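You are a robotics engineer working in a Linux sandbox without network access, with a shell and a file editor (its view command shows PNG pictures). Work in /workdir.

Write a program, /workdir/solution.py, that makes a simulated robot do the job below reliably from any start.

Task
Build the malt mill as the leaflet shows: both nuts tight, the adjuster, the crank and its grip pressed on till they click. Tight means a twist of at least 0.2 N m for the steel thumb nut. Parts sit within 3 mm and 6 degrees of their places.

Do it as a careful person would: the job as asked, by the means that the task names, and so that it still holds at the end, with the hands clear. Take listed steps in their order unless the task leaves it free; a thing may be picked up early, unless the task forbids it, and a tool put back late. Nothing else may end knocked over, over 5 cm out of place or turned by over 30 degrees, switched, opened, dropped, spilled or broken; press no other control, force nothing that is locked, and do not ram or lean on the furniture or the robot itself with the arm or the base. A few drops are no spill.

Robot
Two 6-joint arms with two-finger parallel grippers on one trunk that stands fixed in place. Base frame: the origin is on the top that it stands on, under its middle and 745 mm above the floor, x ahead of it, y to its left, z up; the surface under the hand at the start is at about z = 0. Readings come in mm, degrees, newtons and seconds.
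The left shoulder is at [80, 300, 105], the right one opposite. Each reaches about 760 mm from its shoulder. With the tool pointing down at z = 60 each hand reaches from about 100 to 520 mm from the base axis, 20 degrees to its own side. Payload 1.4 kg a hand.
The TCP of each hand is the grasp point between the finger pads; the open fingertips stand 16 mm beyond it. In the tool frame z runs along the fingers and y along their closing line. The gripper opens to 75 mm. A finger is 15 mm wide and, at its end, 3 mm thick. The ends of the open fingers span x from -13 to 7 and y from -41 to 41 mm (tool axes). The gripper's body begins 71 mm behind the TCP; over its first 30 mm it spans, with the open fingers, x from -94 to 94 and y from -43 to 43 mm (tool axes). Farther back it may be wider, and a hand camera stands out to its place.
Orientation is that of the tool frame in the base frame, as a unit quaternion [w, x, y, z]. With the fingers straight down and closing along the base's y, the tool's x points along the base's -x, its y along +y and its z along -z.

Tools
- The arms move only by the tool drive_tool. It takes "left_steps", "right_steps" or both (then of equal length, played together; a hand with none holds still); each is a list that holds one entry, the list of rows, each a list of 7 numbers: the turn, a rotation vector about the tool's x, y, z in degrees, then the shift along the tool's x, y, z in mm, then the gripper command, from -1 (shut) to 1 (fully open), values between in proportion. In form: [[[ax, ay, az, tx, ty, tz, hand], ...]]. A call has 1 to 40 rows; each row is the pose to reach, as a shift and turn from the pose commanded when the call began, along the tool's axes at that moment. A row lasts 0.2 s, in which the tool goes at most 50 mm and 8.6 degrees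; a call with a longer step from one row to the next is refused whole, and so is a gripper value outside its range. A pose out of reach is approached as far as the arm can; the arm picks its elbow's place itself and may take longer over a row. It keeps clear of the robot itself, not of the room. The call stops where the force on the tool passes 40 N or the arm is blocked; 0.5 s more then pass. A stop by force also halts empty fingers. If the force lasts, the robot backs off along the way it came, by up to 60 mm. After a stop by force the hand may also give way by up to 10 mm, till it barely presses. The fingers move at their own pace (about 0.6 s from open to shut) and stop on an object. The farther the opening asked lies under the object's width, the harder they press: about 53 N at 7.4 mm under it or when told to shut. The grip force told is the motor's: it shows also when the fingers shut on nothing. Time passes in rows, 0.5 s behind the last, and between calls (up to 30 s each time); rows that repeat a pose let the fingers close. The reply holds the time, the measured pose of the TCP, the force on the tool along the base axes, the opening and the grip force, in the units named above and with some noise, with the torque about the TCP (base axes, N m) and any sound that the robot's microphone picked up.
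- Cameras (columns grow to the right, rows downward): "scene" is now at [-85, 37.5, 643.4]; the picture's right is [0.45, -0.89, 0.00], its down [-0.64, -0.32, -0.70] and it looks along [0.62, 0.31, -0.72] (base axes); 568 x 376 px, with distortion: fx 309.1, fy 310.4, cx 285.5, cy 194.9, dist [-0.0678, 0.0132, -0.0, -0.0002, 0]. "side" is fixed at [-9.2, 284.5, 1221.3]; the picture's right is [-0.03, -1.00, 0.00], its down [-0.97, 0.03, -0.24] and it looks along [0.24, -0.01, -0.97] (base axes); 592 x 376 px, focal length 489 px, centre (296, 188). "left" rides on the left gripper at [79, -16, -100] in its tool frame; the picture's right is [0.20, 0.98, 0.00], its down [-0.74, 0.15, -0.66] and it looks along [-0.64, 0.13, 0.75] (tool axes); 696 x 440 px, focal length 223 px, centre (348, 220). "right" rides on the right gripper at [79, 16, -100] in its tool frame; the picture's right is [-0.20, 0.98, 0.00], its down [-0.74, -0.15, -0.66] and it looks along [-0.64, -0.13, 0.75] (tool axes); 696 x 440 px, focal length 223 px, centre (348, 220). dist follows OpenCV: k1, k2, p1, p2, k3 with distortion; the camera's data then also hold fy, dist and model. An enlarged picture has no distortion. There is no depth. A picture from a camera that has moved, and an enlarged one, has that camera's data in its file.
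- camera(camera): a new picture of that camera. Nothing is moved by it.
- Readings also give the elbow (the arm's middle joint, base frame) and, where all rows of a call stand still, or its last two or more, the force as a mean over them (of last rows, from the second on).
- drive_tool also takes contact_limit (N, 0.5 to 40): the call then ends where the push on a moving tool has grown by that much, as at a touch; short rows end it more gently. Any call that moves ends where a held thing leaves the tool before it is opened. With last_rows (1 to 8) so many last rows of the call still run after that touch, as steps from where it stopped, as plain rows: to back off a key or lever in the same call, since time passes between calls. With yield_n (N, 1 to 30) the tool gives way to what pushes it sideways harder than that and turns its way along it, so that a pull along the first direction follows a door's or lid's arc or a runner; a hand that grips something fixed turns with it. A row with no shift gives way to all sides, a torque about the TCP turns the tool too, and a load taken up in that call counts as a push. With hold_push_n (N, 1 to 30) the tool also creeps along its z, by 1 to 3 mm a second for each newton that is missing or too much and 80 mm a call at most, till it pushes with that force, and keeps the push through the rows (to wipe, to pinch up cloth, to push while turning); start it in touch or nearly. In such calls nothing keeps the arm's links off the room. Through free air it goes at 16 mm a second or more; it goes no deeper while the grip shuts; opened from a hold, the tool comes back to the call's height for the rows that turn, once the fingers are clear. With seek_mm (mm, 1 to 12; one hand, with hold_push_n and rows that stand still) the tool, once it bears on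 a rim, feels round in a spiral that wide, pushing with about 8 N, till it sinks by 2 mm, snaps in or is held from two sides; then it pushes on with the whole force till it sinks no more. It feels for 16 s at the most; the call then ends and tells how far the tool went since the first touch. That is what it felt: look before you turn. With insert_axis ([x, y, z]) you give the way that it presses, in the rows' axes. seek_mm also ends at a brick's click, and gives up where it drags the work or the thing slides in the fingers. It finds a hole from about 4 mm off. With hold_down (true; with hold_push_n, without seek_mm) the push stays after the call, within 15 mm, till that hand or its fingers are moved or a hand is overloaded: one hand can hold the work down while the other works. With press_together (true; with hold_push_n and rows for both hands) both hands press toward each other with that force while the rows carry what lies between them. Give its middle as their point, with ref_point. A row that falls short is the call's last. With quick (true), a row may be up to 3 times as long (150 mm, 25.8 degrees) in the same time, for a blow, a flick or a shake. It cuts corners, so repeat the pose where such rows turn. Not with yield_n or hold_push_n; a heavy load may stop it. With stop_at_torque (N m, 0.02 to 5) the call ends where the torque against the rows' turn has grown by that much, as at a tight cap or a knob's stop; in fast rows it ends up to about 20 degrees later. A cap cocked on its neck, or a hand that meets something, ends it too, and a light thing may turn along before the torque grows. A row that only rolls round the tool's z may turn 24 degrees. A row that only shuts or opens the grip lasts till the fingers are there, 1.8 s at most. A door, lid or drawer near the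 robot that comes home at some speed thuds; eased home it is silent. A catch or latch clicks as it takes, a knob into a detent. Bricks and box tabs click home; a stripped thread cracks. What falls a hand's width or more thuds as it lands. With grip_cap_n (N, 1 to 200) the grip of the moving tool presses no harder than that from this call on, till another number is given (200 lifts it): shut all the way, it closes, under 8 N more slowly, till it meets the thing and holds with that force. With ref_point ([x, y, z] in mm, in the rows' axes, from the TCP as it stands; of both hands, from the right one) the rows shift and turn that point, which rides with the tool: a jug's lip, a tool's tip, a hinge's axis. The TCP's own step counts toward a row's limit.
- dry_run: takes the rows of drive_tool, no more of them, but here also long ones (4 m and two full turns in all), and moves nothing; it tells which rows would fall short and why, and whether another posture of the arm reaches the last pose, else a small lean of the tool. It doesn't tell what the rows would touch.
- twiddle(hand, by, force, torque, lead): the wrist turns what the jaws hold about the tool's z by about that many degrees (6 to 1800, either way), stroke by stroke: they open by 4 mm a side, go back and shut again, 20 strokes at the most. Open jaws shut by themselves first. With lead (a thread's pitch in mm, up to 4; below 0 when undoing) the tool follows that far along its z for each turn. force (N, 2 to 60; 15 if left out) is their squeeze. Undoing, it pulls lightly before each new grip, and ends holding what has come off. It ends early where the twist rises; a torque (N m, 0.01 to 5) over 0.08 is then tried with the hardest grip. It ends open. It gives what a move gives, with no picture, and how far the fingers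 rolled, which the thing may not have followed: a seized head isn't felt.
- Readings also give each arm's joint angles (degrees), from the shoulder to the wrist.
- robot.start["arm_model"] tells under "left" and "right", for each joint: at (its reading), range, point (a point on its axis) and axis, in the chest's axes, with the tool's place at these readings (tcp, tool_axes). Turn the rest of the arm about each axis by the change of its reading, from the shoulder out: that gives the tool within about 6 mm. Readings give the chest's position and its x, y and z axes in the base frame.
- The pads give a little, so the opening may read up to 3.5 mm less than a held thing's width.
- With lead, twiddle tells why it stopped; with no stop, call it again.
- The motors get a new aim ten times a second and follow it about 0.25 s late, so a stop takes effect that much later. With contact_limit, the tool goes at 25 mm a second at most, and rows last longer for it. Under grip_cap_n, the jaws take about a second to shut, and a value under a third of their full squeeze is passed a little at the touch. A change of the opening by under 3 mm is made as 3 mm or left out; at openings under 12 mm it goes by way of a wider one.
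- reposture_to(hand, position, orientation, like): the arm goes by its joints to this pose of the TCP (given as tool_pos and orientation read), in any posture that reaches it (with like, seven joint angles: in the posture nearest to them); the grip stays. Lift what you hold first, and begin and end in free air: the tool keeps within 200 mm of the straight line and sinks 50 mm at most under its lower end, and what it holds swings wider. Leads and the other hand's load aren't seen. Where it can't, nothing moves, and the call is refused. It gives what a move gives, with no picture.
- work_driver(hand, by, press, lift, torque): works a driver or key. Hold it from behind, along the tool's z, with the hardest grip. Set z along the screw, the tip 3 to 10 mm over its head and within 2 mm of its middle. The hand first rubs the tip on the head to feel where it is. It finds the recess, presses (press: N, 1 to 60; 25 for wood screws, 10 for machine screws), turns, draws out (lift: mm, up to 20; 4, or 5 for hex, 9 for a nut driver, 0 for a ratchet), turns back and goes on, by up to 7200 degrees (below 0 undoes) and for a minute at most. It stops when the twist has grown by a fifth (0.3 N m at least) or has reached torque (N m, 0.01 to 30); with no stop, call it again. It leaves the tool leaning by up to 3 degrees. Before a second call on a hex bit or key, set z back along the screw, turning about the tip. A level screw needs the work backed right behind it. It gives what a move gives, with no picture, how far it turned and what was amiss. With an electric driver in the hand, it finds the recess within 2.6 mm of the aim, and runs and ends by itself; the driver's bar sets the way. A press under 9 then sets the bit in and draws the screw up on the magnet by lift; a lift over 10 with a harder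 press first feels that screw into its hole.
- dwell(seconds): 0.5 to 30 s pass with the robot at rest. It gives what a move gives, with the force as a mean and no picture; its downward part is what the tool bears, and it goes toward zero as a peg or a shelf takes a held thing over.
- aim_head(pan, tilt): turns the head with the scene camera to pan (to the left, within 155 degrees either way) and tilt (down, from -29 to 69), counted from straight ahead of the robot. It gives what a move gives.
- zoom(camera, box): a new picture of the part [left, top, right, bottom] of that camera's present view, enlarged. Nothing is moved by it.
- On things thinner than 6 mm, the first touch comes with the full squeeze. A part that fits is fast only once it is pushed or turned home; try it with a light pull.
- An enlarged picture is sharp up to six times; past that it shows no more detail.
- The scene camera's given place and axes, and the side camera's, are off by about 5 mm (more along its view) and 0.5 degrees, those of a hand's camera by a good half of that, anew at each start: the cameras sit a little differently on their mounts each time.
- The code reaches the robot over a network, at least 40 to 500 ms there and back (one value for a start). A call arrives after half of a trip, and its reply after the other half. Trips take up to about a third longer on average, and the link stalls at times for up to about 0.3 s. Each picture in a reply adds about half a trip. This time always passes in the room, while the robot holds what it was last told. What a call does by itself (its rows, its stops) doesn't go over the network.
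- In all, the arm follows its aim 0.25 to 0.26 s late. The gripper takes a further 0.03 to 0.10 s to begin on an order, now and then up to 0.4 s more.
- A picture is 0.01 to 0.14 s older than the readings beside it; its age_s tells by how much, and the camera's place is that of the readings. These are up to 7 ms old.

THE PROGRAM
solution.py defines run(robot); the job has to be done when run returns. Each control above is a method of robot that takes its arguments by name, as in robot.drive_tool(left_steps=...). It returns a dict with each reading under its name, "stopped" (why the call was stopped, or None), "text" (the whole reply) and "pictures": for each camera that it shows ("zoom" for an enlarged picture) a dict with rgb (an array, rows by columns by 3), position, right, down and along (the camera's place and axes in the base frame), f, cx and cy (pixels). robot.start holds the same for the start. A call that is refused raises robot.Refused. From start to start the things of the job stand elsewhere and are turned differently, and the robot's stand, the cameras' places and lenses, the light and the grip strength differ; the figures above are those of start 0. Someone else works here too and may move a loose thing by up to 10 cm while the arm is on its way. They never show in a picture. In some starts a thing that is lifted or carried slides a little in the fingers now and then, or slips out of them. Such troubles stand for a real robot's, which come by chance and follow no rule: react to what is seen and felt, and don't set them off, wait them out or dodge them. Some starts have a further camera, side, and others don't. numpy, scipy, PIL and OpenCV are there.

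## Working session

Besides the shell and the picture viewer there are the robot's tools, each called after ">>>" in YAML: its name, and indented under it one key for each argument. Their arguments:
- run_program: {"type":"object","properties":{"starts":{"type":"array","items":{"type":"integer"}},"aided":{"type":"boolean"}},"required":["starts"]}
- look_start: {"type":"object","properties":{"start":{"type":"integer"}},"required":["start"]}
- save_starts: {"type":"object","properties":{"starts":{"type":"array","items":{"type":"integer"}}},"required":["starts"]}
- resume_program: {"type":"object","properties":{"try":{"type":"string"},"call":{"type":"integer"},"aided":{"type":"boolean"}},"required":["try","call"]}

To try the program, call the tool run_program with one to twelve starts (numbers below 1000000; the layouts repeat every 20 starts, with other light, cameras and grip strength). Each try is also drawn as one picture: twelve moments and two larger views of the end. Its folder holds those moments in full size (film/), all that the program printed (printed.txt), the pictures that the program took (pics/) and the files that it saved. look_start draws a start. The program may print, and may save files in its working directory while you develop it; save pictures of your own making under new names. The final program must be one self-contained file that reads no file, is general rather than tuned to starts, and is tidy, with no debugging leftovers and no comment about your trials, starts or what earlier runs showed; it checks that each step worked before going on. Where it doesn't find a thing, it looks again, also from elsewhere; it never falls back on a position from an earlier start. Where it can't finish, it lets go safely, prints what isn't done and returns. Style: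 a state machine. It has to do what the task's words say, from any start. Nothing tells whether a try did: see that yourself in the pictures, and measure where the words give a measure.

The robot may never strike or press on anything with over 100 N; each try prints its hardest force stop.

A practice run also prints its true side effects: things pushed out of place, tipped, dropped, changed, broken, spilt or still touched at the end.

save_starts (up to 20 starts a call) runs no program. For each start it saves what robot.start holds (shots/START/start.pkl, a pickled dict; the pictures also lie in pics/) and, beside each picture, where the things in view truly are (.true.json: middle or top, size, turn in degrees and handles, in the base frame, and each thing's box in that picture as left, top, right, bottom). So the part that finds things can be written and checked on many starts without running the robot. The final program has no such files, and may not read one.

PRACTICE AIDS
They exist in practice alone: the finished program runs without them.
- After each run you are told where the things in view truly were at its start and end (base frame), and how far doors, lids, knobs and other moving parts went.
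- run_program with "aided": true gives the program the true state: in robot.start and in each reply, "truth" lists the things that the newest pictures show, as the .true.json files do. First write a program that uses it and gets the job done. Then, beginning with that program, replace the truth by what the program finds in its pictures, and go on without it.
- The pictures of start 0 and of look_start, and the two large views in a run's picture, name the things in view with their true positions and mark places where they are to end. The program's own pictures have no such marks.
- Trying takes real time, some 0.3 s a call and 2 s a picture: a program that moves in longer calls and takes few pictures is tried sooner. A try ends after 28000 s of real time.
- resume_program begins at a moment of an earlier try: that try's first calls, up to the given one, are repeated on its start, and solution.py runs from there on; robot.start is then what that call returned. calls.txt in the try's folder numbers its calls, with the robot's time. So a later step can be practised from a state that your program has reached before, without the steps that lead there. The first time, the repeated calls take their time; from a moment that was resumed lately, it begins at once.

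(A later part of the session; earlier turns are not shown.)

```bash
cd /workdir && cat src/a_head.py src/b_kin.py src/c_calib.py src/d_shapes.py
```

```text
"""Builds the malt mill as its leaflet shows, with the left arm and the camera on its hand.

Lengths are in mm, angles in degrees and forces in N. Poses are 4x4 matrices; the table's top is z = 0.
"""
import copy
import itertools
from dataclasses import dataclass, field, replace
from enum import Enum, auto
from functools import cache, cached_property

import cv2
import numpy as np
from scipy import fft, ndimage
from scipy.optimize import least_squares
from scipy.sparse.csgraph import dijkstra
from scipy.spatial.transform import Rotation

UP = np.array([0.0, 0.0, 1.0])


class Trouble(Exception):
    """A move that cannot be planned, or that did not go as planned."""


# ---------------------------------------------------------------- poses

def pose(rotation=np.eye(3), position=(0, 0, 0)):
    rotation, position = np.asarray(rotation, float), np.asarray(position, float)
    out = np.zeros(np.broadcast_shapes(rotation.shape[:-2], position.shape[:-1]) + (4, 4))
    out[..., :3, :3], out[..., :3, 3], out[..., 3, 3] = rotation, position, 1
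    return out


def shift(position):
    return pose(position=position)


def turn(axis, degrees):
    """A turn about the x, y or z axis (0, 1 or 2)."""
    angle = np.radians(degrees)
    i, j = (axis + 1) % 3, (axis + 2) % 3
    out = np.zeros(np.shape(angle) + (4, 4))
    out[..., axis, axis] = out[..., 3, 3] = 1
    out[..., i, i] = out[..., j, j] = np.cos(angle)
    out[..., j, i] = np.sin(angle)
    out[..., i, j] = -out[..., j, i]
    return out


def inverse(frame):
    back = np.swapaxes(frame[..., :3, :3], -1, -2)
    return pose(back, -(back @ frame[..., :3, 3:])[..., 0])


def apply(frame, points):
    points = np.asarray(points, float)
    if points.ndim == 1:
        return frame[..., :3, :3] @ points + frame[..., :3, 3]
    return points @ np.swapaxes(frame[..., :3, :3], -1, -2) + frame[..., None, :3, 3]


def from_twist(twist):
    """The pose given by a rotation vector and a shift."""
    return pose(Rotation.from_rotvec(twist[:3], degrees=True).as_matrix(), twist[3:])


def to_twist(frame):
    return np.r_[Rotation.from_matrix(frame[:3, :3]).as_rotvec(degrees=True), frame[:3, 3]]


def length(vectors):
    return np.linalg.norm(vectors, axis=-1)


def unit(vectors):
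    return vectors / np.maximum(length(vectors), 1e-9)[..., None]


def angle_between(a, b):
    return np.degrees(np.arccos(np.clip(np.sum(unit(a) * unit(b), -1), -1, 1)))


def heading(vector):
    return np.degrees(np.arctan2(vector[..., 1], vector[..., 0]))


def wrap(degrees):
    return (degrees + 180) % 360 - 180


def swing(frame, axis):
    """The frame turned about its origin by the least angle that lays its z along the axis."""
    normal = np.cross(frame[:3, 2], axis)
    if length(normal) < 1e-9:
        normal = frame[:3, 0]
    rotation = Rotation.from_rotvec(unit(normal) * angle_between(frame[:3, 2], axis), degrees=True)
    return pose(rotation.as_matrix() @ frame[:3, :3], frame[:3, 3])


def spins(step):
    return turn(2, np.arange(0, 360, step))


def grid(*axes):
    """All combinations of the given values, one array for each axis."""
    return [values.ravel() for values in np.meshgrid(*axes, indexing="ij")]


# ---------------------------------------------------------------- the left arm's kinematics

ARM_FOOT = np.array([60.0, 300.0, 105.0])
SHOULDER_OUT, UPPER_ARM, FOREARM, WRIST_DROP = 20.0, 264.0, (245.0, 60.0), 74.0
WRIST_TO_TCP = np.array([44.0, 0.0, 166.3])
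JOINT_MIN = np.array([-148.0, -88.0, 2.0, -88.0, 2.0, -118.0])
JOINT_MAX = np.array([173.0, 118.0, 175.0, 88.0, 178.0, 118.0])
WORK_MIN = np.maximum(JOINT_MIN, [-110, -55, 22, -88, 10, -118])
WORK_MAX = np.minimum(JOINT_MAX, [105, 118, 175, 88, 170, 118])


def link_frames(joints):
    """The frames at the shoulder, elbow, forearm's end, wrist and TCP."""
    q = np.moveaxis(np.asarray(joints, float), -1, 0)
    shoulder = shift(ARM_FOOT) @ turn(2, -q[0]) @ shift([SHOULDER_OUT, 0, 0]) @ turn(1, q[1])
    elbow = shoulder @ shift([0, 0, UPPER_ARM]) @ turn(1, q[2] - 90)
    knuckle = elbow @ shift([FOREARM[0], 0, FOREARM[1]]) @ turn(1, q[3] - 90)
    wrist = knuckle @ shift([0, 0, -WRIST_DROP]) @ turn(0, q[4] - 90)
    tool = wrist @ turn(2, q[5]) @ turn(1, 180) @ shift(WRIST_TO_TCP)
    return shoulder, elbow, knuckle, wrist, tool


def forward(joints):
    return link_frames(joints)[-1]


def backward(tool):
    """The joint angles of a TCP pose, NaN beyond the arm's length."""
    wrist = apply(tool, -WRIST_TO_TCP) - ARM_FOOT
    yaw = heading(wrist)
    local = turn(2, -yaw) @ tool @ turn(1, 180)
    pitch = np.arctan2(local[..., 0, 2], local[..., 2, 2])
    out = length(wrist[..., :2]) - SHOULDER_OUT + WRIST_DROP * np.sin(pitch)
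    high = wrist[..., 2] + WRIST_DROP * np.cos(pitch)
    fore = np.hypot(*FOREARM)
    with np.errstate(invalid="ignore"):
        bend = np.arccos((out ** 2 + high ** 2 - UPPER_ARM ** 2 - fore ** 2) / (2 * UPPER_ARM * fore))
    second = np.arctan2(out, high) - np.arctan2(fore * np.sin(bend), UPPER_ARM + fore * np.cos(bend))
    third = bend + np.arctan2(FOREARM[1], FOREARM[0])
    return np.degrees(np.stack([
        -np.radians(yaw), second, third, pitch + np.pi - second - third,
        np.arccos(np.clip(local[..., 1, 2], -1, 1)), np.arctan2(local[..., 1, 0], local[..., 1, 1])], -1))


def joint_axes(joints):
    """A point on each joint's axis and its direction, and the frames of the links."""
    frames = shoulder, elbow, knuckle, wrist, tool = link_frames(joints)
    across = shoulder[..., :3, 1]
    points = [np.broadcast_to(ARM_FOOT, across.shape)] + [f[..., :3, 3] for f in (shoulder, elbow, knuckle, wrist, wrist)]
    axes = [np.broadcast_to(-UP, across.shape), across, across, across, wrist[..., :3, 0], wrist[..., :3, 2]]
    return np.stack(points, -2), np.stack(axes, -2), frames


def jacobian(joints):
    """How far the TCP goes for each degree of each joint (3 x 6)."""
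    points, axes, frames = joint_axes(joints)
    return np.radians(np.cross(axes, frames[-1][:3, 3] - points)).T


@dataclass
class Load:
    """A force on the tool, along the base axes, and the point of the tool frame where it acts."""
    force: np.ndarray = field(default_factory=lambda: np.zeros(3))
    point: np.ndarray = field(default_factory=lambda: np.zeros(3))


def joint_torques(joints, load):
    """The torques that the arm's own weight and that the load put on the joints, in N m."""
    points, axes, (shoulder, elbow, knuckle, wrist, tool) = joint_axes(joints)

    def torque(force, at):
        return np.sum(np.cross(at[..., None, :] - points, force[..., None, :]) * axes, -1) / 1000

    links = [(2, 11.8, apply(shoulder, [0, 0, UPPER_ARM / 2])), (3, 9.8, apply(elbow, [122, 0, 30])),
             (4, 4.4, apply(knuckle, [0, 0, -37])), (5, 3.9, wrist[..., :3, 3]), (6, 6.9, apply(tool, [-44, 0, -100]))]
    own = sum(torque(-weight * UP, centre) * (np.arange(6) < carriers) for carriers, weight, centre in links)
    return own, torque(load.force, tool[..., :3, 3] + (tool[..., :3, :3] @ load.point[..., None])[..., 0])


def joint_room(joints):
    """How far the joint nearest to the end of its working range is from it; negative beyond."""
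    return np.nan_to_num(np.minimum(joints - WORK_MIN, WORK_MAX - joints).min(-1), nan=-99)


def read_tool(reply):
    w, x, y, z = reply["left_orientation"]
    return pose(Rotation.from_quat([x, y, z, w]).as_matrix(), reply["left_tool_pos"])


def read_joints(reply):
    """The joint readings, sharpened with the finer reading of the TCP's place."""
    joints = np.delete(np.array(reply["left_joint angles"], float), 2)
    slope = jacobian(joints)
    miss = reply["left_tool_pos"] - forward(joints)[:3, 3]
    return joints + slope.T @ np.linalg.solve(slope @ slope.T + 4 * np.eye(3), miss)


# ---------------------------------------------------------------- where the hand and its camera truly are

CAMERA_MOUNT = pose(Rotation.from_matrix([[0.202, -0.739, -0.643], [0.979, 0.152, 0.133], [0, -0.656, 0.755]])
                    .as_matrix(), [78.7, -16.3, -100.1])
FOCAL, PICTURE = 223.1, np.array([696, 440])
BACKLASH = np.array([0.1, 0, 0, 0, 0, 0])
MOTOR_GIVE = np.degrees(1 / np.array([80, 80, 80, 10, 10, 10]))  # degrees for each N m, which the readings show

# What the readings miss, joint by joint: an offset, a give under torque, a play and an error of scale.
USUAL_ERRORS = np.array([[0, 0, 0, 0, 0, 0], [0, 0.03, 0.015, 0.28, 0.6, 0.6], [0, 0.17, 0, 0.05, 0.15, 0], [0] * 6])
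ERROR_SPREAD = np.array([[0, 2, 2, 2.5, 2, 3], [0, 0.015, 0.02, 0.08, 0.3, 0], [0, 0.1, 0, 0.1, 0.2, 0],
                         [0.3, 0.2, 0.2, 0.2, 0.3, 0.15]])
PLAY_TORQUE = np.array([0.25, 0.25, 0.25, 0.05, 0.05, 0.05])
HOME = np.array([0.0, 10, 80, 65, 90, 0])


@dataclass
class Stance:
    """What the true pose of the hand follows from: the joint readings and the torques on the joints."""
    joints: np.ndarray
    torques: np.ndarray


@dataclass
class Calibration:
    """The errors of the joints, the place of the camera on the hand and that of the arm on the table."""
    errors: np.ndarray = field(default_factory=USUAL_ERRORS.copy)
    mount: np.ndarray = field(default_factory=CAMERA_MOUNT.copy)
    foot: np.ndarray = field(default_factory=lambda: np.eye(4))

    SPREAD = np.r_[ERROR_SPREAD.ravel(), 0.3, 0.3, 0.3, 2.5, 2.5, 5, 0.7, 1, 4]

    @classmethod
    def from_deviations(cls, deviations):
        errors, mount, foot = np.split(deviations * cls.SPREAD, [24, 30])
        return cls(USUAL_ERRORS + errors.reshape(4, 6), CAMERA_MOUNT @ from_twist(mount),
                   from_twist([*foot[:2], 0, 0, 0, foot[2]]))

    def error(self, joints, torques):
        offset, give, play, scale = self.errors
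        return offset + give * torques + play * np.tanh(torques / PLAY_TORQUE) + scale * np.radians(joints - HOME)

    def joints(self, stance):
        return stance.joints + self.error(stance.joints, stance.torques)

    def tool(self, joints):
        return self.foot @ forward(joints)

    def solve(self, tool):
        return backward(inverse(self.foot) @ tool)

    def command(self, joints, load):
        """What the motors must be told so that the joints truly stand there and bear the load."""
        reading = joints - self.errors[0]
        own, outer = joint_torques(reading, load)
        return joints - self.error(reading, own + outer) - MOTOR_GIVE * outer


# ---------------------------------------------------------------- shapes

@dataclass
class Solid:
    """A box or a cylinder along z, with round holes (x, y, radius, from z, to z) along z."""
    centre: np.ndarray
    half: np.ndarray
    is_round: bool
    holes: tuple = ()

    def distance(self, points):
        """How far the points lie outside; the holes count as filled."""
        offset = np.abs(points - self.centre)
        if self.is_round:
            over = np.stack([np.hypot(offset[..., 0], offset[..., 1]), offset[..., 2]], -1) - self.half[1:]
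        else:
            over = offset - self.half
        return length(np.maximum(over, 0)) + np.minimum(over.max(-1), 0)

    def hides(self, points, eye, margin):
        """Whether the solid, grown by the margin, lies between each point and the eye."""
        start, way, half = points - self.centre, eye - points + 1e-9, self.half + margin
        ends = (np.array([-half, half])[:, None] - start) / way
        enter, leave = np.maximum(ends.min(0).max(1), 0), np.minimum(ends.max(0).min(1), 1)
        if self.is_round:
            a, b = np.sum(way[:, :2] ** 2, 1), np.sum(way[:, :2] * start[:, :2], 1)
            root = np.sqrt(np.maximum(b * b - a * (np.sum(start[:, :2] ** 2, 1) - half[0] ** 2), 0))
            enter, leave = np.maximum(enter, (-b - root) / a), np.minimum(leave, (-b + root) / a)
        hidden = enter < leave
        for x, y, radius, low, high in self.holes:
            passes = True
            for step in (enter, leave):
                at = points + way * step[:, None]
                passes &= (np.hypot(at[:, 0] - x, at[:, 1] - y) < radius - margin) & (at[:, 2] > low) & (at[:, 2] < high)
            hidden &= ~passes
        return hidden


class Shape:
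    """Solids, and the edges by which a picture shows them."""

    def __init__(self):
        self.solids, self.lines, self.arcs, self.barrels = [], [], [], []

    def box(self, centre, size, holes=(), axes=(0, 1, 2)):
        """A box with holes (x, y, radius) through it, and edges along the given axes."""
        centre, half = np.array(centre, float), np.array(size) / 2
        self.solids.append(Solid(centre, half, False, tuple((x, y, r, -1e3, 1e3) for x, y, r in holes)))
        for axis, a, b in itertools.product(axes, (-1, 1), (-1, 1)):
            self.lines.append([centre + half * np.roll([end, a, b], axis) for end in (-1, 1)])
        self.arcs += [(x, y, centre[2] + side * half[2], r, 0, 360) for x, y, r in holes for side in (-1, 1)]
        return self

    def lathe(self, profile, at=(0, 0), bore=(), arc=(0, 360)):
        """A turned body from the (radius, z) outlines of its outside and of its bore, bottom first."""
        holes = ()
        if bore:
            holes = ((*at, min(bore)[0], bore[0][1] - 0.1, bore[-1][1] + 0.1),)
            self.arcs += [(*at, z, radius, 0, 360) for radius, z in bore]
        self.arcs += [(*at, z, radius, *arc) for radius, z in profile]
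        for (r0, z0), (r1, z1) in zip(profile, profile[1:]):
            if z1 > z0:
                half = np.array([min(r0, r1), min(r0, r1), (z1 - z0) / 2])
                self.solids.append(Solid(np.array([*at, (z0 + z1) / 2]), half, True, holes))
                if r0 == r1:
                    self.barrels.append((*at, z0, z1, r0))
        return self

    def add(self, other, offset):
        """Takes in another shape, shifted by the offset."""
        x, y, z = offset
        self.solids += [replace(solid, centre=solid.centre + offset, holes=tuple(
            np.add(hole, (x, y, 0, z, z)) for hole in solid.holes)) for solid in other.solids]
        self.lines += [np.add(line, offset) for line in other.lines]
        self.arcs += [np.add(arc, (x, y, z, 0, 0, 0)) for arc in other.arcs]
        self.barrels += [np.add(barrel, (x, y, z, z, 0)) for barrel in other.barrels]
        return self

    @cached_property
    def size(self):
        return length(np.ptp(self.corners, axis=0))

    @cached_property
    def corners(self):
        """The corners of the box around the shape."""
        ends = np.array([solid.centre + side * solid.half for solid in self.solids for side in (-1, 1)])
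        return np.stack(grid(*zip(ends.min(0), ends.max(0))), 1)

    @cached_property
    def skin(self):
        """Points on the surface of the shape."""
        points = []
        for solid in self.solids:
            spots = np.stack(grid(*[np.linspace(-0.9, 0.9, 3 + int(half ** 0.7)) for half in solid.half]), 1)
            if solid.is_round:
                out = np.maximum(length(spots[:, :2]), np.abs(spots[:, 2]))
            else:
                out = np.abs(spots).max(1)
            spots = solid.centre + (spots / out[:, None].clip(0.1))[out > 0.8] * solid.half
            for x, y, radius, low, high in solid.holes:
                spots = spots[(length(spots[:, :2] - (x, y)) > radius + 1) | (spots[:, 2] < low) | (spots[:, 2] > high)]
            points.append(spots)
        return np.concatenate(points)

    def distance(self, points):
        return np.min([solid.distance(points) for solid in self.solids], 0)

    def hides(self, points, eye, margin=-0.15):
        hidden = np.zeros(len(points), bool)
        for solid in self.solids:
            hidden |= solid.hides(points, eye, margin)
        return hidden

    def edges(self, eye, spacing):
        """Points along all edges and along the flanks of the barrels as seen from the eye, and their directions."""
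        lines, points, ways = list(self.lines), [], []
        for x, y, low, high, radius in self.barrels:
            towards = eye[:2] - (x, y)
            if length(towards) > radius:
                for side in (-1, 1):
                    angle = np.arctan2(towards[1], towards[0]) + side * np.arccos(radius / length(towards))
                    lines.append([np.array([x + radius * np.cos(angle), y + radius * np.sin(angle), z])
                                  for z in (low, high)])
        for start, end in lines:
            count = max(int(length(end - start) / spacing), 1)
            points.append(start + np.outer((np.arange(count) + 0.5) / count, end - start))
            ways.append(np.tile(unit(end - start), (count, 1)))
        for x, y, z, radius, first, last in self.arcs:
            count = max(int(np.radians(last - first) * radius / spacing), 12)
            angle = np.radians(np.linspace(first, last, count, endpoint=False))
            points.append(np.c_[x + radius * np.cos(angle), y + radius * np.sin(angle), np.full(count, z)])
            ways.append(np.c_[-np.sin(angle), np.cos(angle), 0 * angle])
        return np.concatenate(points), np.concatenate(ways)
```

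```bash
cd /workdir && cat src/e_vision.py src/f_parts.py
```

```text
# ---------------------------------------------------------------- fitting shapes to pictures

def edge_field(image, faint):
    """For each pixel the way of its edge, as a complex number of twice the angle that is near 1 for a clear edge."""
    across, down = [cv2.Sobel(image, cv2.CV_32F, *order, scale=1 / 8) for order in ((1, 0), (0, 1))]
    xx, xy, yy = [cv2.transform(a * b, np.ones((1, 3))) for a, b in ((across, across), (across, down), (down, down))]
    return (xx - yy + 2j * xy) * (1 / (xx + yy + np.float32(faint) ** 2))


def doubled(normals):
    return (normals[..., 0] + 1j * normals[..., 1]) ** 2


class View:
    """A picture of the hand's camera, with the pose of the camera and the things that may hide others in it."""

    def __init__(self, picture, stance, opening=75.0):
        self.rgb, self.focal, self.stance, self.opening = picture["rgb"], picture["f"], stance, opening
        self.centre = np.array([picture["cx"], picture["cy"]]) - 0.5
        self.size = np.array(self.rgb.shape[1::-1])
        self.smooth = cv2.GaussianBlur(self.rgb.astype(np.float32), (0, 0), 0.8)
        self.grain = max(np.median(length(np.diff(self.smooth[::4], axis=1))), 0.25)
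        self.camera = self.tool = None
        self.blockers, self.fields = [], {}

    def place(self, calibration):
        self.tool = calibration.tool(calibration.joints(self.stance))
        self.camera = self.tool @ calibration.mount
        return self

    def behind(self, blockers):
        view = copy.copy(self)
        view.blockers = blockers
        return view

    def among(self, things, target):
        """The same view with those things as blockers that may stand between the camera and the target."""
        eye, middle = self.camera[:3, 3], target.middle()

        def in_the_way(thing):
            sight = np.linspace(eye, middle, 20)
            return thing.kind.shape.distance(apply(inverse(thing.frame), sight)).min() < target.kind.shape.size / 2

        return self.behind([thing for thing in things if thing is not target and in_the_way(thing)])

    def colours(self, thing):
        """The z in its own frame and the colour of each visible point of a thing."""
        shape = thing.kind.shape
        points = shape.skin[~shape.hides(shape.skin, apply(inverse(thing.frame), self.camera[:3, 3]))]
        points = points[self.shows(apply(thing.frame, points))]
        columns, rows = np.round(self.project(apply(thing.frame, points))).astype(int).T
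        return points[:, 2], self.smooth[rows, columns]

    def table_points(self, step):
        """Where the lines of sight of every so many pixels meet the table."""
        rows, columns = grid(*[np.arange(step / 2, size, step) for size in self.size[::-1]])
        ways = np.c_[(np.c_[columns, rows] - self.centre) / self.focal, np.ones(len(rows))] @ self.camera[:3, :3].T
        return self.camera[:3, 3] - ways * self.camera[2, 3] / np.minimum(ways[:, 2:], -0.05)

    def project(self, points):
        local = (points - self.camera[:3, 3]) @ self.camera[:3, :3]
        return local[..., :2] / np.maximum(local[..., 2:], 1) * self.focal + self.centre

    def mm_per_pixel(self, point):
        local = apply(inverse(self.camera), point)
        return max(local[2], 20) / self.focal

    def shows(self, points, border=3):
        """Whether the points lie in the picture and neither the gripper nor a blocker hides them."""
        pixels = self.project(points)
        seen = np.all((pixels > border) & (pixels < self.size - 1 - border), 1)
        seen &= (points - self.camera[:3, 3]) @ self.camera[:3, 2] > 20
        to_tool = inverse(self.tool)
        seen[seen] = ~gripper_hides(apply(to_tool, points[seen]), apply(to_tool, self.camera[:3, 3]), self.opening)
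        for thing in self.blockers:
            back = inverse(thing.frame)
            seen[seen] = ~thing.kind.shape.hides(apply(back, points[seen]), apply(back, self.camera[:3, 3]), 0.5)
        return seen

    def outline(self, shape, frame, spacing):
        """The visible edge points of a shape, their pixels, and the normals of the edges in the picture."""
        eye = apply(inverse(frame), self.camera[:3, 3])
        points, ways = shape.edges(eye, spacing)
        clear = ~shape.hides(points, eye)
        points, ways = apply(frame, points[clear]), ways[clear] @ frame[:3, :3].T
        seen = self.shows(points)
        points, ways = points[seen], ways[seen]
        pixels = self.project(points)
        along = self.project(points + 0.1 * ways) - pixels
        long_enough = length(along) > 0.025 / self.mm_per_pixel(frame[:3, 3])
        return points[long_enough], pixels[long_enough], unit(along[long_enough]) @ [[0, 1], [-1, 0]]

    def agreement(self, shape, frames, blur):
        """How well the edges of the shape lie on the picture's in each of some like poses, and how many count."""
        middle = frames[len(frames) // 2]
        points, _, normals = self.outline(shape, middle, shape.size / 25)
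        if len(points) < 8:
            return np.zeros(len(frames)), 0
        step = max(round(0.7 * blur / self.mm_per_pixel(points.mean(0))), 1)
        if step not in self.fields:
            small = cv2.resize(self.smooth, None, fx=1 / step, fy=1 / step, interpolation=cv2.INTER_AREA)
            self.fields[step] = np.pad(edge_field(small, 1.5 + self.grain), 1)
        edges = self.fields[step]
        pixels = (self.project(apply(frames @ inverse(middle), points)) + 0.5) / step + 1
        columns, rows = np.moveaxis(np.clip(pixels, 0, np.array(edges.shape[::-1]) - 1).astype(int), -1, 0)
        return (edges[rows, columns] * doubled(normals).conj()).real.sum(1), len(points)

    def steps(self, pixels, normals, reach):
        """Where the colour steps along each normal, and how clearly (0 to 1; 0 where it does not)."""
        offsets = np.arange(-reach - 2, reach + 3, dtype=np.float32)
        along = normals @ [[0, 1], [-1, 0]]
        colours = 0
        for side in (-2, 0, 2):
            at = (pixels + side * along)[:, None] + offsets[:, None] * normals[:, None]
            colours = colours + cv2.remap(self.smooth, at.astype(np.float32), None, cv2.INTER_LINEAR,
                                          borderMode=cv2.BORDER_REPLICATE) / 3
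        slope = length(colours[:, 2:] - colours[:, :-2]) / 2
        left, middle, right = slope[:, :-2], slope[:, 1:-1], slope[:, 2:]
        peak = (middle > left) & (middle >= right)
        where = offsets[2:-2] + np.where(peak, (right - left) / np.maximum(2 * (2 * middle - left - right), 1e-6), 0)
        return where, peak * middle ** 2 / (middle ** 2 + (3 * self.grain) ** 2)


FINGER_SIDES = np.array([[1, 0, 0, 8.5], [0, 0, 1, 18], [-0.69, 0, 0.72, 24], [0, 0, -1, 75], [-1, 0, 0, 97],
                         [0, -1, 0, 1.0], [0, 0.94, 0.34, 10.5], [0, 1, 0, 29]])


def gripper_hides(points, eye, opening):
    """Whether a finger or the gripper's body lies between the points and the eye, all in the tool frame."""
    hidden = Solid(np.array([-44, 0, -105]), np.array([54, 48, 37]), False).hides(points, eye, 0)
    for side in (-1, 1):
        start, end = [p * [1, side, 1] - [0, opening / 2, 0] for p in (points, eye)]
        room = FINGER_SIDES[:, 3] - start @ FINGER_SIDES[:, :3].T
        rate = (end - start) @ FINGER_SIDES[:, :3].T + 1e-9
        enter = np.where(rate < 0, room / rate, 0).max(1, initial=0)
        hidden |= enter < np.where(rate > 0, room / rate, 1).min(1, initial=1)
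    return hidden


def pixel_slopes(view, points, normals, pivot):
    """How far each point crosses its edge in the picture for each degree and mm of a twist about the pivot."""
    local = (points - view.camera[:3, 3]) @ view.camera[:3, :3]
    push = np.c_[normals, -np.sum(normals * local[:, :2], 1) / local[:, 2]] * view.focal / local[:, 2:]
    push = push @ view.camera[:3, :3].T
    return np.c_[np.radians(np.cross(points - pivot, push)), push]


def nudge(frame, twist):
    """The frame turned about its own origin and shifted, both along the base axes."""
    step = from_twist(twist)
    return pose(step[:3, :3] @ frame[:3, :3], frame[:3, 3] + step[:3, 3])


def offset_from(frame, origin):
    return np.r_[to_twist(frame @ inverse(origin))[:3], frame[:3, 3] - origin[:3, 3]]


@dataclass
class Fit:
    frame: np.ndarray
    support: float
    points: int
    information: np.ndarray


def refine(shape, frame, views, spread, tolerances=(2.0, 1.0, 0.5, 0.3), prior=None):
    """Moves a shape till its edges lie on those of the pictures.

    The spread says how far it may go from the prior: six standard deviations, or their covariance.
    The support is the share of the visible edges found, beyond what chance gives.
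    """
    prior = frame if prior is None else prior
    stiffness = np.linalg.inv(np.diag(np.square(spread, dtype=float)) if np.ndim(spread) == 1 else spread)
    spacing = np.clip(shape.size / 50, 1.2, 6)
    support, count, information = 0.0, 0, np.zeros((6, 6))
    for tolerance in tolerances:
        evidence = []
        for view in views:
            points, pixels, normals = view.outline(shape, frame, spacing)
            if len(points) >= 8:
                scale = view.mm_per_pixel(points.mean(0))
                width = max(tolerance / scale, 0.7)
                evidence.append((pixel_slopes(view, points, normals, frame[:3, 3]), width, scale,
                                 *view.steps(pixels, normals, int(max(2.5 * width, 5)))))
        if not evidence:
            return Fit(frame, 0.0, 0, information)
        twist, away = np.zeros(6), offset_from(frame, prior)
        for _ in range(5):
            information, pull, found, count = np.zeros((6, 6)), np.zeros(6), 0.0, 0
            for slopes, width, scale, where, clarity in evidence:
                merit = clarity * np.exp(-0.5 * ((where - (slopes @ twist)[:, None]) / width) ** 2)
                rows, best = np.arange(len(where)), merit.argmax(1)
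                noise = (max(0.4 * width, 0.15 / scale)) ** 2 * max(len(rows) / 30, 1)
                weighted = slopes.T * merit[rows, best] / noise
                information += weighted @ slopes
                pull += weighted @ where[rows, best]
                found += merit[rows, best].sum() - 0.5 * np.minimum(2.5 * width * clarity.mean(1), 1).sum()
                count += len(rows)
            twist = np.linalg.solve(information + stiffness, pull - stiffness @ away)
        frame, support = nudge(frame, twist), found / count
    return Fit(frame, support, count, information)


def best_of(shape, frames, views, blur=1.5):
    """The one of some like poses that agrees best with the pictures, and how well (up to 1)."""
    sums, counts = zip(*[view.agreement(shape, frames, blur) for view in views])
    scores = np.sum(sums, 0) / max(sum(counts), 1)
    return frames[scores.argmax()], scores.max()


def displaced(frame, reach, step, yaws=(0,)):
    """The frame shifted sideways by all multiples of the step within the reach, and turned about the upright."""
    offsets = np.arange(-(reach // step), reach // step + 1) * step
    x, y, yaw = grid(offsets, offsets, yaws)
    return pose(turn(2, yaw)[:, :3, :3] @ frame[:3, :3], frame[:3, 3] + np.c_[x, y, 0 * x])


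def tipped(frame, reach, step):
    """The frame tipped about its origin by all multiples of the step within the reach."""
    angles = np.arange(-(reach // step), reach // step + 1) * step
    x, y = grid(angles, angles)
    return pose((turn(0, x) @ turn(1, y))[:, :3, :3] @ frame[:3, :3], frame[:3, 3])


# ---------------------------------------------------------------- the things of the job

MAT_TOP, MILL_FLOOR = 12.0, 29.6
ROLLER_X, ROD_X, ROD_TOP, CRANK_ARM = 16.5, 60.0, 123.2, 100.0


@dataclass
class Band:
    """A stretch where the fingers can hold a part. It runs along z of its frame, and they close along y."""
    width: float
    low: float
    high: float
    frame: np.ndarray = field(default_factory=lambda: np.eye(4))
    flaw: float = 0.0


@dataclass(eq=False)
class Kind:
    """A sort of thing. A part's frame lies under its middle as it sits in the mill, with z up."""
    name: str
    shape: Shape
    count: int = 1
    colours: tuple = ()  # each with the z from which on it holds
    bands: tuple = ()
    lies: tuple = ((0, 0),)  # the turns about x and y in which it can come to rest
    weight: float = 0.1
    centre: tuple = (0, 0, 8)
    is_round: bool = True
    reversible: bool = False
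    stages: tuple = ((0, 0), (0, 90))  # the turns in which it may be put down on the way

    @cached_property
    def middle(self):
        return self.shape.corners.mean(0)

    def resting(self, turns):
        """The pose in which it rests with these turns, with its middle over the origin."""
        frame = turn(1, turns[1]) @ turn(0, turns[0])
        points = apply(frame, self.shape.edges(np.zeros(3), 2)[0])
        return shift([*-(points.min(0) + points.max(0))[:2] / 2, -points[:, 2].min()]) @ frame


@dataclass(eq=False)
class Thing:
    kind: Kind
    frame: np.ndarray

    def corners(self):
        return apply(self.frame, self.kind.shape.corners)

    def middle(self):
        return self.corners().mean(0)

    def surround(self, margin):
        """Points around the thing, a margin away."""
        corners = self.kind.shape.corners
        return apply(self.frame, corners + margin * np.sign(corners - self.kind.middle))

    def skin(self):
        return apply(self.frame, self.kind.shape.skin)

    def overlaps(self, other):
        return self.is_near(other, 0) and any(np.quantile(a.distance(b.skin()), 0.1) < -1.5
                                              for a, b in ((self, other), (other, self))) or (
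            other.kind in PARTS and length(self.middle() - other.middle()) < 12)

    def is_near(self, other, reach):
        mine, others = self.corners(), other.corners()
        return np.all(mine.min(0) < others.max(0) + reach) and np.all(others.min(0) < mine.max(0) + reach)

    def gap(self, others):
        """How far the thing is from touching the table or any of the others; negative inside them."""
        skin = self.skin()
        return min([skin[:, 2].min()] + [other.distance(skin).min() for other in others if self.is_near(other, 20)])

    def dropped(self, others):
        """The thing lowered or raised till it rests on the table or on one of the others."""
        thing = replace(self, frame=shift(14 * UP) @ self.frame)
        for _ in range(4):
            thing.frame = shift(-np.clip(thing.gap(others), -4, 40) * UP) @ thing.frame
        return thing

    def distance(self, points):
        return self.kind.shape.distance(apply(inverse(self.frame), points))


def roller(name, top, tip):
    shape = Shape().lathe([(4, 0), (5, 1), (5, 16), (15, 16), (16, 17), (16, 91), (15, 92), (5, 92),
                           (5, top - 1), (4, top)])
    return Kind(name, shape, 1, ((0, (122, 122, 114)), (top - 10, tip)), (Band(32, 17, 91), Band(10, 92, top - 1)),
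                ((0, 0), (0, 90)), 5.0, (0, 0, 57), stages=((0, 90),))


def base_shape():
    shape = Shape().box((0, 0, -20), (199.6, 109.8, 14))
    shape.box((0, 0, -6.5), (155.7, 53.7, 13), [(side * ROLLER_X, 0, 8.2) for side in (-1, 1)])
    for side in (-1, 1):
        shape.lathe([(3.95, 0), (3.95, ROD_TOP - 1), (2.9, ROD_TOP)], (side * ROD_X, 0))
    return shape


def crank_shape():
    shape = Shape().lathe([(10.6, 0), (10.6, 24)], bore=[(5.5, 0), (5.5, 18)])
    shape.box((CRANK_ARM / 2, 0, 28), (CRANK_ARM, 22, 8), axes=(0,))
    shape.lathe([(11, 24), (11, 32)], arc=(90, 270)).lathe([(11, 24), (11, 32)], (CRANK_ARM, 0), arc=(-90, 90))
    return shape.lathe([(3.4, 32), (3.4, 67), (2.6, 68)], (CRANK_ARM, 0))


ANY_WAY = (0, 0), (0, 90), (0, 180)
BASE = Kind("base", base_shape(), is_round=False)
BUSH = Kind("bush", Shape().lathe([(7.4, 0), (8, 0.6), (8, 9), (11, 9), (11, 15.65), (10.65, 16)], bore=[(5.2, 0), (5.2, 15), (6.2, 16)]), 4, ((0, (126, 100, 59)),),
            (Band(22, 9, 16), Band(16, 1, 9)), ((0, 0), (0, 72), (0, 180)), stages=((0, 0), (0, 90), (0, 105)))
LONG_ROLLER, SHORT_ROLLER = roller("long roller", 145, (80, 120, 86)), roller("short roller", 133, (170, 155, 58))
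RING = Kind("ring", Shape().lathe([(11.5, 0), (11.5, 8.5)], bore=[(5.4, 0), (5.4, 8.5)]), 2, ((0, (182, 182, 173)),),
            (Band(23, 0, 8.5),), ((0, 0), (0, 90)), centre=(0, 0, 4.25), reversible=True)
TUBE = Kind("tube", Shape().lathe([(9.9, 0), (9.9, 93)], bore=[(5.2, 0), (5.2, 93)]), 2, ((0, (37, 40, 37)),),
            (Band(20, 0, 93),), ((0, 0), (0, 90)), 0.3, (0, 0, 46.5), reversible=True)
PLATE = Kind("end plate", Shape().box((0, 0, 5), (155.7, 53.7, 9.7), [
    (side * x, 0, radius) for side in (-1, 1) for x, radius in ((ROLLER_X, 8.2), (ROD_X, 4.6))]), 1, ((0, (188, 69, 59)),),
    (Band(54, -24, 24, shift([0, 0, 5]) @ turn(1, 90)),), weight=2.0, centre=(0, 0, 5), is_round=False, stages=((0, 0),))
NUT = Kind("nut", Shape().lathe([(8, 0), (8, 5), (11.8, 5), (11.8, 15.6), (11.5, 16)], bore=[(4.25, 0), (4.25, 16)]), 2, ((0, (73, 80, 76)),),
           (Band(23.6, 5, 16),), ANY_WAY, 0.4)
ADJUSTER = Kind("adjuster", Shape().lathe([(11.5, 0), (11.5, 14.8), (10.3, 16)], bore=[(5.2, 0), (5.2, 12)]), 1, ((0, (165, 140, 47)),),
                (Band(23, 0, 14.8),), ANY_WAY)
CRANK = Kind("crank", crank_shape(), 1, ((0, (53, 82, 60)), (36, (120, 126, 122))), (
    Band(22, 0, 32), Band(21.2, 0, 23, turn(2, 90)), Band(8, 12, 90, shift([0, 0, 28]) @ turn(1, 90) @ turn(2, 90)),
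    Band(6.8, 33, 67, shift([CRANK_ARM, 0, 0]) @ turn(2, 90))),
    ((0, 0), (90, 0), (-90, 0), (0, 15), (180, -20)), 0.7, (42, 0, 26), is_round=False, stages=((0, 15), (-90, 0)))
GRIP = Kind("grip", Shape().lathe([(10.5, 0), (11.5, 1), (11.5, 40), (11.5, 57), (9.5, 60)], bore=[(4.2, 0), (4.2, 40)]), 1, ((0, (138, 109, 72)),),
            (Band(23, 1, 57),), ANY_WAY, 0.2, (0, 0, 31))
PARTS = BUSH, LONG_ROLLER, SHORT_ROLLER, RING, TUBE, PLATE, NUT, ADJUSTER, CRANK, GRIP

STANDS, CRANK_REST = np.array([[100, 280.4, MAT_TOP], [100, 190.3, MAT_TOP]]), np.array([10, -283.5, MAT_TOP])


def bench_shape():
    """The mat, with the two roller stands, the crank's rest and the battens for the end plate."""
    shape = Shape().box((0, 0, MAT_TOP / 2), (320, 740, MAT_TOP)).box(CRANK_REST + 12 * UP, (44, 16, 24))
    for stand, side in zip(STANDS, (-1, 1)):
        shape.box(stand + 9 * UP, (34, 34, 18), [(*stand[:2], 5.5)]).box((100, 40 * side, MAT_TOP + 5), (66, 8, 10))
    return shape


BENCH = Kind("bench", bench_shape(), is_round=False)


def block(low, high, frame=np.eye(4)):
    """A box-shaped space to keep out of."""
    return Thing(Kind("block", Shape().box(np.add(low, high) / 2, np.subtract(high, low))), frame)


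def surroundings(bench):
    """The leaning leaflets, the wall behind them and the clutter on both sides of the mat."""
    return [block((0, -295, 0), (40, 155, 420), bench @ shift([175, 0, 0]) @ turn(1, 30)),
            block((0, -800, 0), (40, 800, 420), bench @ shift([186, 0, 0]) @ turn(1, 30)),
            block((330, -800, 0), (400, 800, 900), bench),
            block((-500, -800, 0), (200, -465, 45), bench), block((-500, 525, 0), (200, 800, 70), bench)]


TRUNK = [block((-95, -60, 0), (50, 60, 800)), block((-100, -430, 0), (600, -235, 500))]


@dataclass(eq=False)
class Step:
    """A part's seat in the frame of the base, how far above it the part begins to fit, and how hard it is pressed."""
    kind: Kind
    seat: tuple
    entry: float
    push: float = 8.0
    drop: float = 0.0  # how far above its seat it may be let go
    lean: float = 0.0
    catches: tuple = ()  # further heights at which it may catch
    slack: float = 4.0  # how far above its seat it may stop before it is pressed
    loose_host: Kind = None  # the roller that it goes onto while that can still sway


LEAFLET = (
    Step(BUSH, (ROLLER_X, 0, -9), 9, drop=3), Step(BUSH, (-ROLLER_X, 0, -9), 9, drop=3),
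    Step(LONG_ROLLER, (ROLLER_X, 0, -9), 16), Step(SHORT_ROLLER, (-ROLLER_X, 0, -9), 16),
    Step(RING, (ROLLER_X, 0, 83), 53, drop=3, loose_host=LONG_ROLLER),
    Step(RING, (-ROLLER_X, 0, 83), 41, drop=3, loose_host=SHORT_ROLLER),
    Step(TUBE, (ROD_X, 0, 0), ROD_TOP), Step(TUBE, (-ROD_X, 0, 0), ROD_TOP),
    Step(PLATE, (0, 0, 93), 43, lean=9, catches=(31,)),
    Step(BUSH, (ROLLER_X, 0, 94), 42, drop=3, catches=(9,), loose_host=LONG_ROLLER),
    Step(BUSH, (-ROLLER_X, 0, 94), 30, drop=3, catches=(9,), loose_host=SHORT_ROLLER),
    Step(NUT, (ROD_X, 0, 103), 20.2, slack=22), Step(NUT, (-ROD_X, 0, 103), 20.2, slack=22),
    Step(ADJUSTER, (-ROLLER_X, 0, 112), 12, 28, slack=11), Step(CRANK, (ROLLER_X, 0, 118), 18, 3, slack=16),
    Step(GRIP, (ROLLER_X + CRANK_ARM, 0, 150), 36, 28, slack=12))
```

```bash
cd /workdir && cat src/g_room.py src/h_arm.py src/i_eye.py
```

```text
# ---------------------------------------------------------------- keeping clear of things

def finger_balls():
    """Balls (x, y, z, radius) that fill a finger whose inner face is y = 0."""
    balls = []
    for z in (14.5, 10, 5, -1, -8, -16, -25, -35, -47, -60):
        radius = np.interp(-z, [-14.5, 0, 20, 35, 50], [1.5, 2.8, 5, 8, 13])
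        back = np.interp(-z, [-16, 0, 20, 35, 60], [-6, -18, -32, -55, -95]) + radius
        count = int((7.5 - radius - back) / max(4.5, 1.5 * radius)) + 2
        balls += [(x, radius, z, radius) for x in np.linspace(back, 7.5 - radius, count)]
    return np.array(balls)


FINGER_BALLS = finger_balls()
HAND_BALLS = np.array(
    [(x, y, -81, 13) for x in np.linspace(-86, -2, 6) for y in np.linspace(-34, 34, 5)]
    + [(-44, 0, -105, 35), (-44, 0, -130, 35), (-86, 0, -103, 24), (-44, 0, -166, 46), (87, -17, -110, 22)]
    + [(*point, 12) for point in np.linspace((-5, -2, -127), (70, -15, -109), 6)])
WRIST_BALLS = np.array([(50, 0, -74, 36), (73, 0, -74, 38), (45, 0, -30, 36)])
FOREARM_BALLS = np.array([(245, 0, 60, 50), (195, 0, 60, 40), (145, 0, 60, 40), (95, 0, 60, 40), (0, 0, 0, 55)])
SHOULDER = Shape().lathe([(44, -105), (44, -45), (62, -45), (62, 0)]).box((0, 0, -98), (80, 204, 14))
UPPER_LINK = Shape().lathe([(46, -30), (46, UPPER_ARM)])
FAR = 40.0


def balls_around(shape):
    """Balls (x, y, z, radius) that roughly fill a shape."""
    balls = []
    for solid in shape.solids:
        radius = max(solid.half[0] if solid.is_round else solid.half.min(), 4)
        spans = np.maximum(solid.half - radius / 2, 0) * [not solid.is_round, not solid.is_round, 1]
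        offsets = np.stack(grid(*[np.linspace(-span, span, int(2 * span / max(radius, 12)) + 1 + (span > 4))
                                  if span > 4 else [0] for span in spans]), 1)
        balls += [(*point, 1.15 * radius) for point in solid.centre + offsets]
    return np.array(balls)


class Room:
    """The things that the arm and what it holds must keep clear of."""

    def __init__(self):
        self.calibration, self.things, self.held = Calibration(), [], None
        self.random = np.random.default_rng(0)

    def balls(self, joints, opening, held):
        """The centres of the balls around the hand, its load and the forearm in each posture, and their radii."""
        shoulder, elbow, knuckle, _, tool = [self.calibration.foot @ frame for frame in link_frames(joints)]
        finger = FINGER_BALLS + [0, opening / 2, 0, 0]
        hand = [finger, finger * [1, -1, 1, 1], HAND_BALLS]
        if held:
            load = balls_around(held.kind.shape)
            hand.append(np.c_[apply(held.frame, load[:, :3]), load[:, 3]])
        hand = np.concatenate(hand)
        links = (tool, hand), (knuckle, WRIST_BALLS), (elbow, FOREARM_BALLS)
        centres = np.concatenate([apply(frame, balls[:, :3]) for frame, balls in links], 1)
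        return centres, np.concatenate([balls[:, 3] for _, balls in links]), shoulder

    def gaps(self, joints, opening, held=None, things=None):
        """The least gap to the table, to the arm itself and to each thing, for each posture."""
        centres, radii, shoulder = self.balls(joints, opening, held)
        hand, hand_radii = centres[:, :-len(FOREARM_BALLS)], radii[:-len(FOREARM_BALLS)]
        gaps = [(centres[..., 2] - radii).min(1)]
        for shape, local in ((SHOULDER, hand - ARM_FOOT), (UPPER_LINK, apply(inverse(shoulder), hand))):
            gaps.append((shape.distance(local) - hand_radii).min(1))
        lowest, highest = (centres - radii[:, None]).min(1) - FAR, (centres + radii[:, None]).max(1) + FAR
        for thing in self.things if things is None else things:
            corners, gap = thing.corners(), np.full(len(joints), FAR)
            near = np.all((lowest < corners.max(0)) & (highest > corners.min(0)), 1)
            if near.any():
                gap[near] = (thing.kind.shape.distance(apply(inverse(thing.frame), centres[near])) - radii).min(1)
            gaps.append(gap)
        return np.minimum(np.stack(gaps, 1), FAR)

    def clearance(self, joints, opening):
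        return self.gaps(joints, opening, self.held).min(1)

    def way_out(self, tool, opening):
        """The postures along the best straight way from a tight pose of the tool into free space."""
        ways = [UP] + list(unit(apply(spins(45), [1, 0, 1]))) + list(unit(apply(spins(45), [1, 0, 0.2])))
        if not self.held:
            ways = [backing_way(tool), -tool[:3, 2]] + [unit(way - tool[:3, 1] * (way @ tool[:3, 1])) for way in ways]
        options, steps = [], np.arange(0, 121, 4.0)
        for rank, way in enumerate(ways):
            path = self.calibration.solve(shift(np.outer(steps, way)) @ tool)
            path = path[:max(np.argmin(np.r_[joint_room(path - self.calibration.errors[0]), -1] > 0), 1)]
            gaps = self.gaps(path, opening, self.held)
            closer = np.cumsum(np.maximum(np.minimum(gaps[0], 3) - gaps, 0).sum(1))
            costs = 5 * closer + 2 * np.maximum(14 - gaps.min(1), 0) + 0.1 * np.abs(steps[:len(path)] - 32) + min(rank, 2)
            options.append((costs.min(), path[:costs.argmin() + 1]))
        path = min(options, key=lambda option: option[0])[1]
        return np.concatenate([path[:1], path])

    def route(self, start, goal, opening):
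        """A fine chain of postures from start to goal, and the clearance along it."""
        nodes, legs = np.array([start, goal]), {}
        ends = self.clearance(nodes, opening)

        def tightest(a, b):
            if (a, b) not in legs:
                path = np.linspace(nodes[a], nodes[b], int(spans[a, b] / 9) + 2)
                gaps = self.clearance(path, opening)
                excused = (ends - 1 + 0.15 * length(landmarks(path)[:, None] - marks[None, :2]).max(-1)).min(1)
                legs[a, b] = path, gaps, gaps[gaps < excused].min(initial=FAR)
            return legs[a, b][2]

        for attempt, margin in enumerate((10, 10, 9, 7, 6, 5, 4, 4)):
            marks = landmarks(nodes)
            spans = length(marks[:, None] - marks[None]).max(-1) + 25
            for _ in range(100):
                costs = spans * (1 + spans / 300 * (attempt > 1))
                for (a, b), (_, _, gap) in legs.items():
                    costs[a, b] = np.inf if gap < margin else spans[a, b]
                before = dijkstra(costs, indices=0, return_predecessors=True)[1]
                if before[1] < 0:
                    break
                chain = [1]
                while chain[0]:
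                    chain.insert(0, before[chain[0]])
                pairs = list(zip(chain, chain[1:]))
                if all(tightest(a, b) >= margin for a, b in pairs):
                    return [np.concatenate([legs[pair][index] for pair in pairs]) for index in (0, 1)]
            nodes = np.concatenate([nodes, self.waypoints(start, goal, opening, 1 + attempt / 2)] + [
                self.climb(end, opening) for end, gap in zip(nodes, ends) if attempt % 2 and gap < 25])
        raise Trouble("no free way for the arm")

    def waypoints(self, start, goal, opening, width):
        """Free postures above and around the straight way."""
        share = np.clip(self.random.uniform(-0.6, 1.6, (60, 1)), 0, 1)
        raised = self.random.uniform(0, 1, (60, 1)) * [0, -22, -14, 8, 0, 0] * width ** 0.5
        joints = start + share * (goal - start) + raised + self.random.normal(0, 1, (60, 6)) * [3, 3, 4, 8, 6, 8] * width
        joints = np.clip(joints, WORK_MIN + 5, WORK_MAX - 5)
        return joints[self.clearance(joints, opening) > 15][:16]

    def climb(self, joints, opening):
        """Postures that lead from a tight one up into free space."""
        chain = [joints]
        for _ in range(15):
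            steps = self.random.normal([0, -0.7, -0.5, 0.3, 0, 0], [0.5, 1, 1, 1.5, 1.5, 1.5], (40, 6))
            tries = np.clip(chain[-1] + steps, WORK_MIN + 4, WORK_MAX - 4)
            worth = np.minimum(self.clearance(tries, opening), 25) + 0.3 * forward(tries)[:, 2, 3]
            chain.append(tries[worth.argmax()])
        return chain[3::3]


def landmarks(joints):
    """Points that tell how far the hand moves between postures."""
    return apply(forward(joints), [[0, 0, 40], [87, -17, -110], [-95, 0, -80], [-44, 0, -200]])


# ---------------------------------------------------------------- moving the arm

OPEN, SHUT = 75.0, 0.0


class Arm:
    """Drives the left arm by its true joint angles, making up for its give under a load."""

    def __init__(self, robot, room):
        self.robot, self.room, self.reply = robot, room, robot.start
        self.aim = self.reading = read_joints(robot.start)
        self.bias, self.ways = np.zeros(6), np.zeros(6)
        self.jaws, self.squeeze, self.load, self.clicks = OPEN, 200, Load(), 0
        self.target = self.joints

    @property
    def stance(self):
        return Stance(self.reading - BACKLASH * self.ways, sum(joint_torques(self.reading, self.load)))

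    @property
    def joints(self):
        return self.room.calibration.joints(self.stance)

    @property
    def tool(self):
        return self.room.calibration.tool(self.joints)

    @property
    def width(self):
        return self.reply["left_grip_width"]

    @property
    def push(self):
        """The upward force on the tool."""
        return self.reply["left_wrist_force"][2]

    @property
    def twist(self):
        """The torque on the tool about the upright through the TCP."""
        return self.reply["left_wrist_torque"][2]

    def take(self, reply):
        self.reply, self.reading = reply, read_joints(reply)
        self.clicks += "click" in reply["text"]

    def reset(self):
        """Gives the robot a known aim at the place where the arm stands."""
        self.aim = np.clip(self.reading - MOTOR_GIVE * joint_torques(self.reading, self.load)[1],
                           JOINT_MIN + 1, JOINT_MAX - 1)
        tool = forward(self.aim)
        orientation = np.roll(Rotation.from_matrix(tool[:3, :3]).as_quat(), 1)
        self.take(self.robot.reposture_to(hand="left", position=tool[:3, 3].tolist(), orientation=orientation.tolist()))
        self.target = self.joints

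    def send(self, commands, jaws, quick):
        """Plays motor commands, one or more rows for each."""
        rows, last = [], self.aim
        for command, opening in zip(np.clip(commands, JOINT_MIN + 0.3, JOINT_MAX - 0.3), jaws):
            step = to_twist(inverse(forward(last)) @ forward(command))
            count = int(max(length(step[:3]) / (24 if quick else 7.5), length(step[3:]) / 45)) + 1
            rows += [(joints, opening) for joints in np.linspace(last, command, count + 1)[1:]]
            last = command
        for first in range(0, len(rows), 40):
            back = inverse(forward(self.aim))
            steps = [[*to_twist(back @ forward(joints)).tolist(), 2 * float(opening) / OPEN - 1]
                     for joints, opening in rows[first:first + 40]]
            self.take(self.robot.drive_tool(left_steps=[steps], grip_cap_n=self.squeeze, quick=quick))
            self.aim, self.jaws = rows[first + len(steps) - 1]
            if self.reply["stopped"]:
                self.aim, self.target = self.reading, self.joints
                raise Trouble(self.reply["stopped"])

    def play(self, path, load=None, jaws=None, quick=False):
        """Goes through the postures, one for each row, while the load changes evenly to the given one."""
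        path, load = np.atleast_2d(path), load or self.load
        if np.isnan(path).any():
            raise Trouble("out of reach")
        for step in np.diff(path, axis=0, prepend=[self.target]):
            self.ways = np.clip(self.ways + 5 * step, -1, 1)
        share = np.linspace(0, 1, len(path) + 1)[1:, None]
        commands = ((1 - share) * self.room.calibration.command(path, self.load)
                    + share * self.room.calibration.command(path, load))
        self.target, self.load = path[-1], load
        self.send(commands + self.bias, np.broadcast_to(self.jaws if jaws is None else jaws, len(path)), quick)

    def glide(self, path, clearance, fastest=45.0, **changes):
        """Follows a fine chain of postures, the slower the less room there is and the nearer its ends are."""
        steps = length(np.diff(landmarks(path), axis=0)).max(1) + 1e-6
        done = np.cumsum(steps) - steps / 2
        pace = np.minimum(4 + 0.8 * np.maximum(clearance, 0)[1:], 3 + 0.6 * np.minimum(done, steps.sum() - done))
        time = np.r_[0, np.cumsum(steps / np.minimum(pace, fastest))]
        times = np.r_[np.linspace(0, time[-1], int(time[-1]) + 2)[1:], time[-1]]
        self.play(np.stack([np.interp(times, time, angles) for angles in path.T], 1), **changes)

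    def travel(self, goal, jaws=None):
        """Goes to a posture by a way that is clear of all things."""
        self.bias = np.zeros(6)
        self.glide(*self.room.route(self.target, goal, max(self.width, jaws or 0)), jaws=jaws)

    def line(self, tool, count):
        """The postures along the straight line from the present target to a pose of the tool."""
        start = self.room.calibration.tool(self.target)
        twist = offset_from(tool, start)
        path = self.room.calibration.solve(np.array([nudge(start, twist * share) for share in np.linspace(0, 1, count)]))
        if np.isnan(path).any():
            raise Trouble("out of reach")
        return path

    def slide(self, tool, fastest=12.0, **changes):
        """Goes straight to a pose of the tool."""
        self.glide(self.line(tool, 20), np.full(20, FAR), fastest, **changes)

    def lag(self, point=(0, 0, 0)):
        """How far a point of the tool lies off its target."""
        return apply(self.tool - self.room.calibration.tool(self.target), point)

    def settle(self, point=(0, 0, 0)):
        """Works off what is left between the target and the place that a point of the tool has got to."""
        for _ in range(2):
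            if length(self.lag(point)) < 1.1:
                break
            self.bias += 0.6 * (self.target - self.joints)
            self.play([self.target] * 2)

    def set_jaws(self, opening, load=None):
        self.play([self.target] * 3, load, opening)


# ---------------------------------------------------------------- taking pictures

def take_view(arm, points):
    """An enlarged picture of the hand's camera that takes in the points."""
    calibration = arm.room.calibration
    local = apply(inverse(arm.tool @ calibration.mount), points)
    pixels = np.clip(local[:, :2] / np.maximum(local[:, 2:], 20) * FOCAL + PICTURE / 2, 0, PICTURE)
    half = PICTURE / 2 * np.clip((np.ptp(pixels, axis=0) / PICTURE).max(), 1 / 6, 1)
    middle = np.clip((pixels.min(0) + pixels.max(0)) / 2, half, PICTURE - half)
    box = np.round(np.r_[middle - half, middle + half]).astype(int).tolist()
    picture = arm.robot.zoom(camera="left", box=box)["pictures"]["zoom"]
    axes = Rotation.from_matrix(np.c_[picture["right"], picture["down"], picture["along"]]).as_matrix()
    arm.reading = backward(pose(axes @ CAMERA_MOUNT[:3, :3].T, arm.reply["left_tool_pos"]))
    return View(picture, arm.stance, arm.width).place(calibration)


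def share_in_view(calibration, tools, points, opening):
    """The share of the points that the camera has in its picture, past the gripper, in each pose of the tool."""
    in_tool = apply(inverse(tools), points)
    local = apply(inverse(calibration.mount), in_tool)
    inside = np.all(np.abs(local[..., :2]) * FOCAL < local[..., 2:] * (PICTURE / 2 - 6), -1)
    hidden = gripper_hides(in_tool.reshape(-1, 3), calibration.mount[:3, 3], opening).reshape(inside.shape)
    return (inside & ~hidden).mean(1)


def viewpoints(room, points, distances, tilts, opening, count=3000):
    """Free postures in which the camera sees the points, and the direction from them to the camera in each."""
    def draw(low, high):
        return room.random.uniform(low, high, count)

    sight = (shift(points.mean(0)) @ turn(2, draw(0, 360)) @ turn(1, draw(*tilts))
             @ shift(np.outer(draw(*distances), UP)) @ turn(0, 180) @ turn(2, draw(0, 360)))
    tools = sight @ turn(0, draw(-32, 15)) @ turn(1, draw(-42, 42)) @ inverse(room.calibration.mount)
    joints = room.calibration.solve(tools)
    usable = np.flatnonzero(joint_room(joints) > 7)
    if len(usable):
        seen = share_in_view(room.calibration, tools[usable], points, opening)
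        usable = usable[seen >= min(np.quantile(seen, 0.7), 0.95)][:300]
        usable = usable[room.clearance(joints[usable], opening) > 15]
    return joints[usable], -sight[usable, :3, 2]


def patch(middle, reach):
    """Points that cover a level disc around the middle."""
    return middle + np.concatenate([apply(spins(30), [reach, 0, 0]), apply(spins(60), [reach / 2, 0, 0])])


def effort(joints, start):
    """How far the hand has to go from the start to each posture."""
    return length(landmarks(joints) - landmarks(start)).max(-1) + 0.5 * np.abs(joints - start).max(-1)


def around(point, reach):
    """The corners of a cube around the point."""
    return point + reach * np.stack(grid(*[(-1, 1)] * 3), 1)
```

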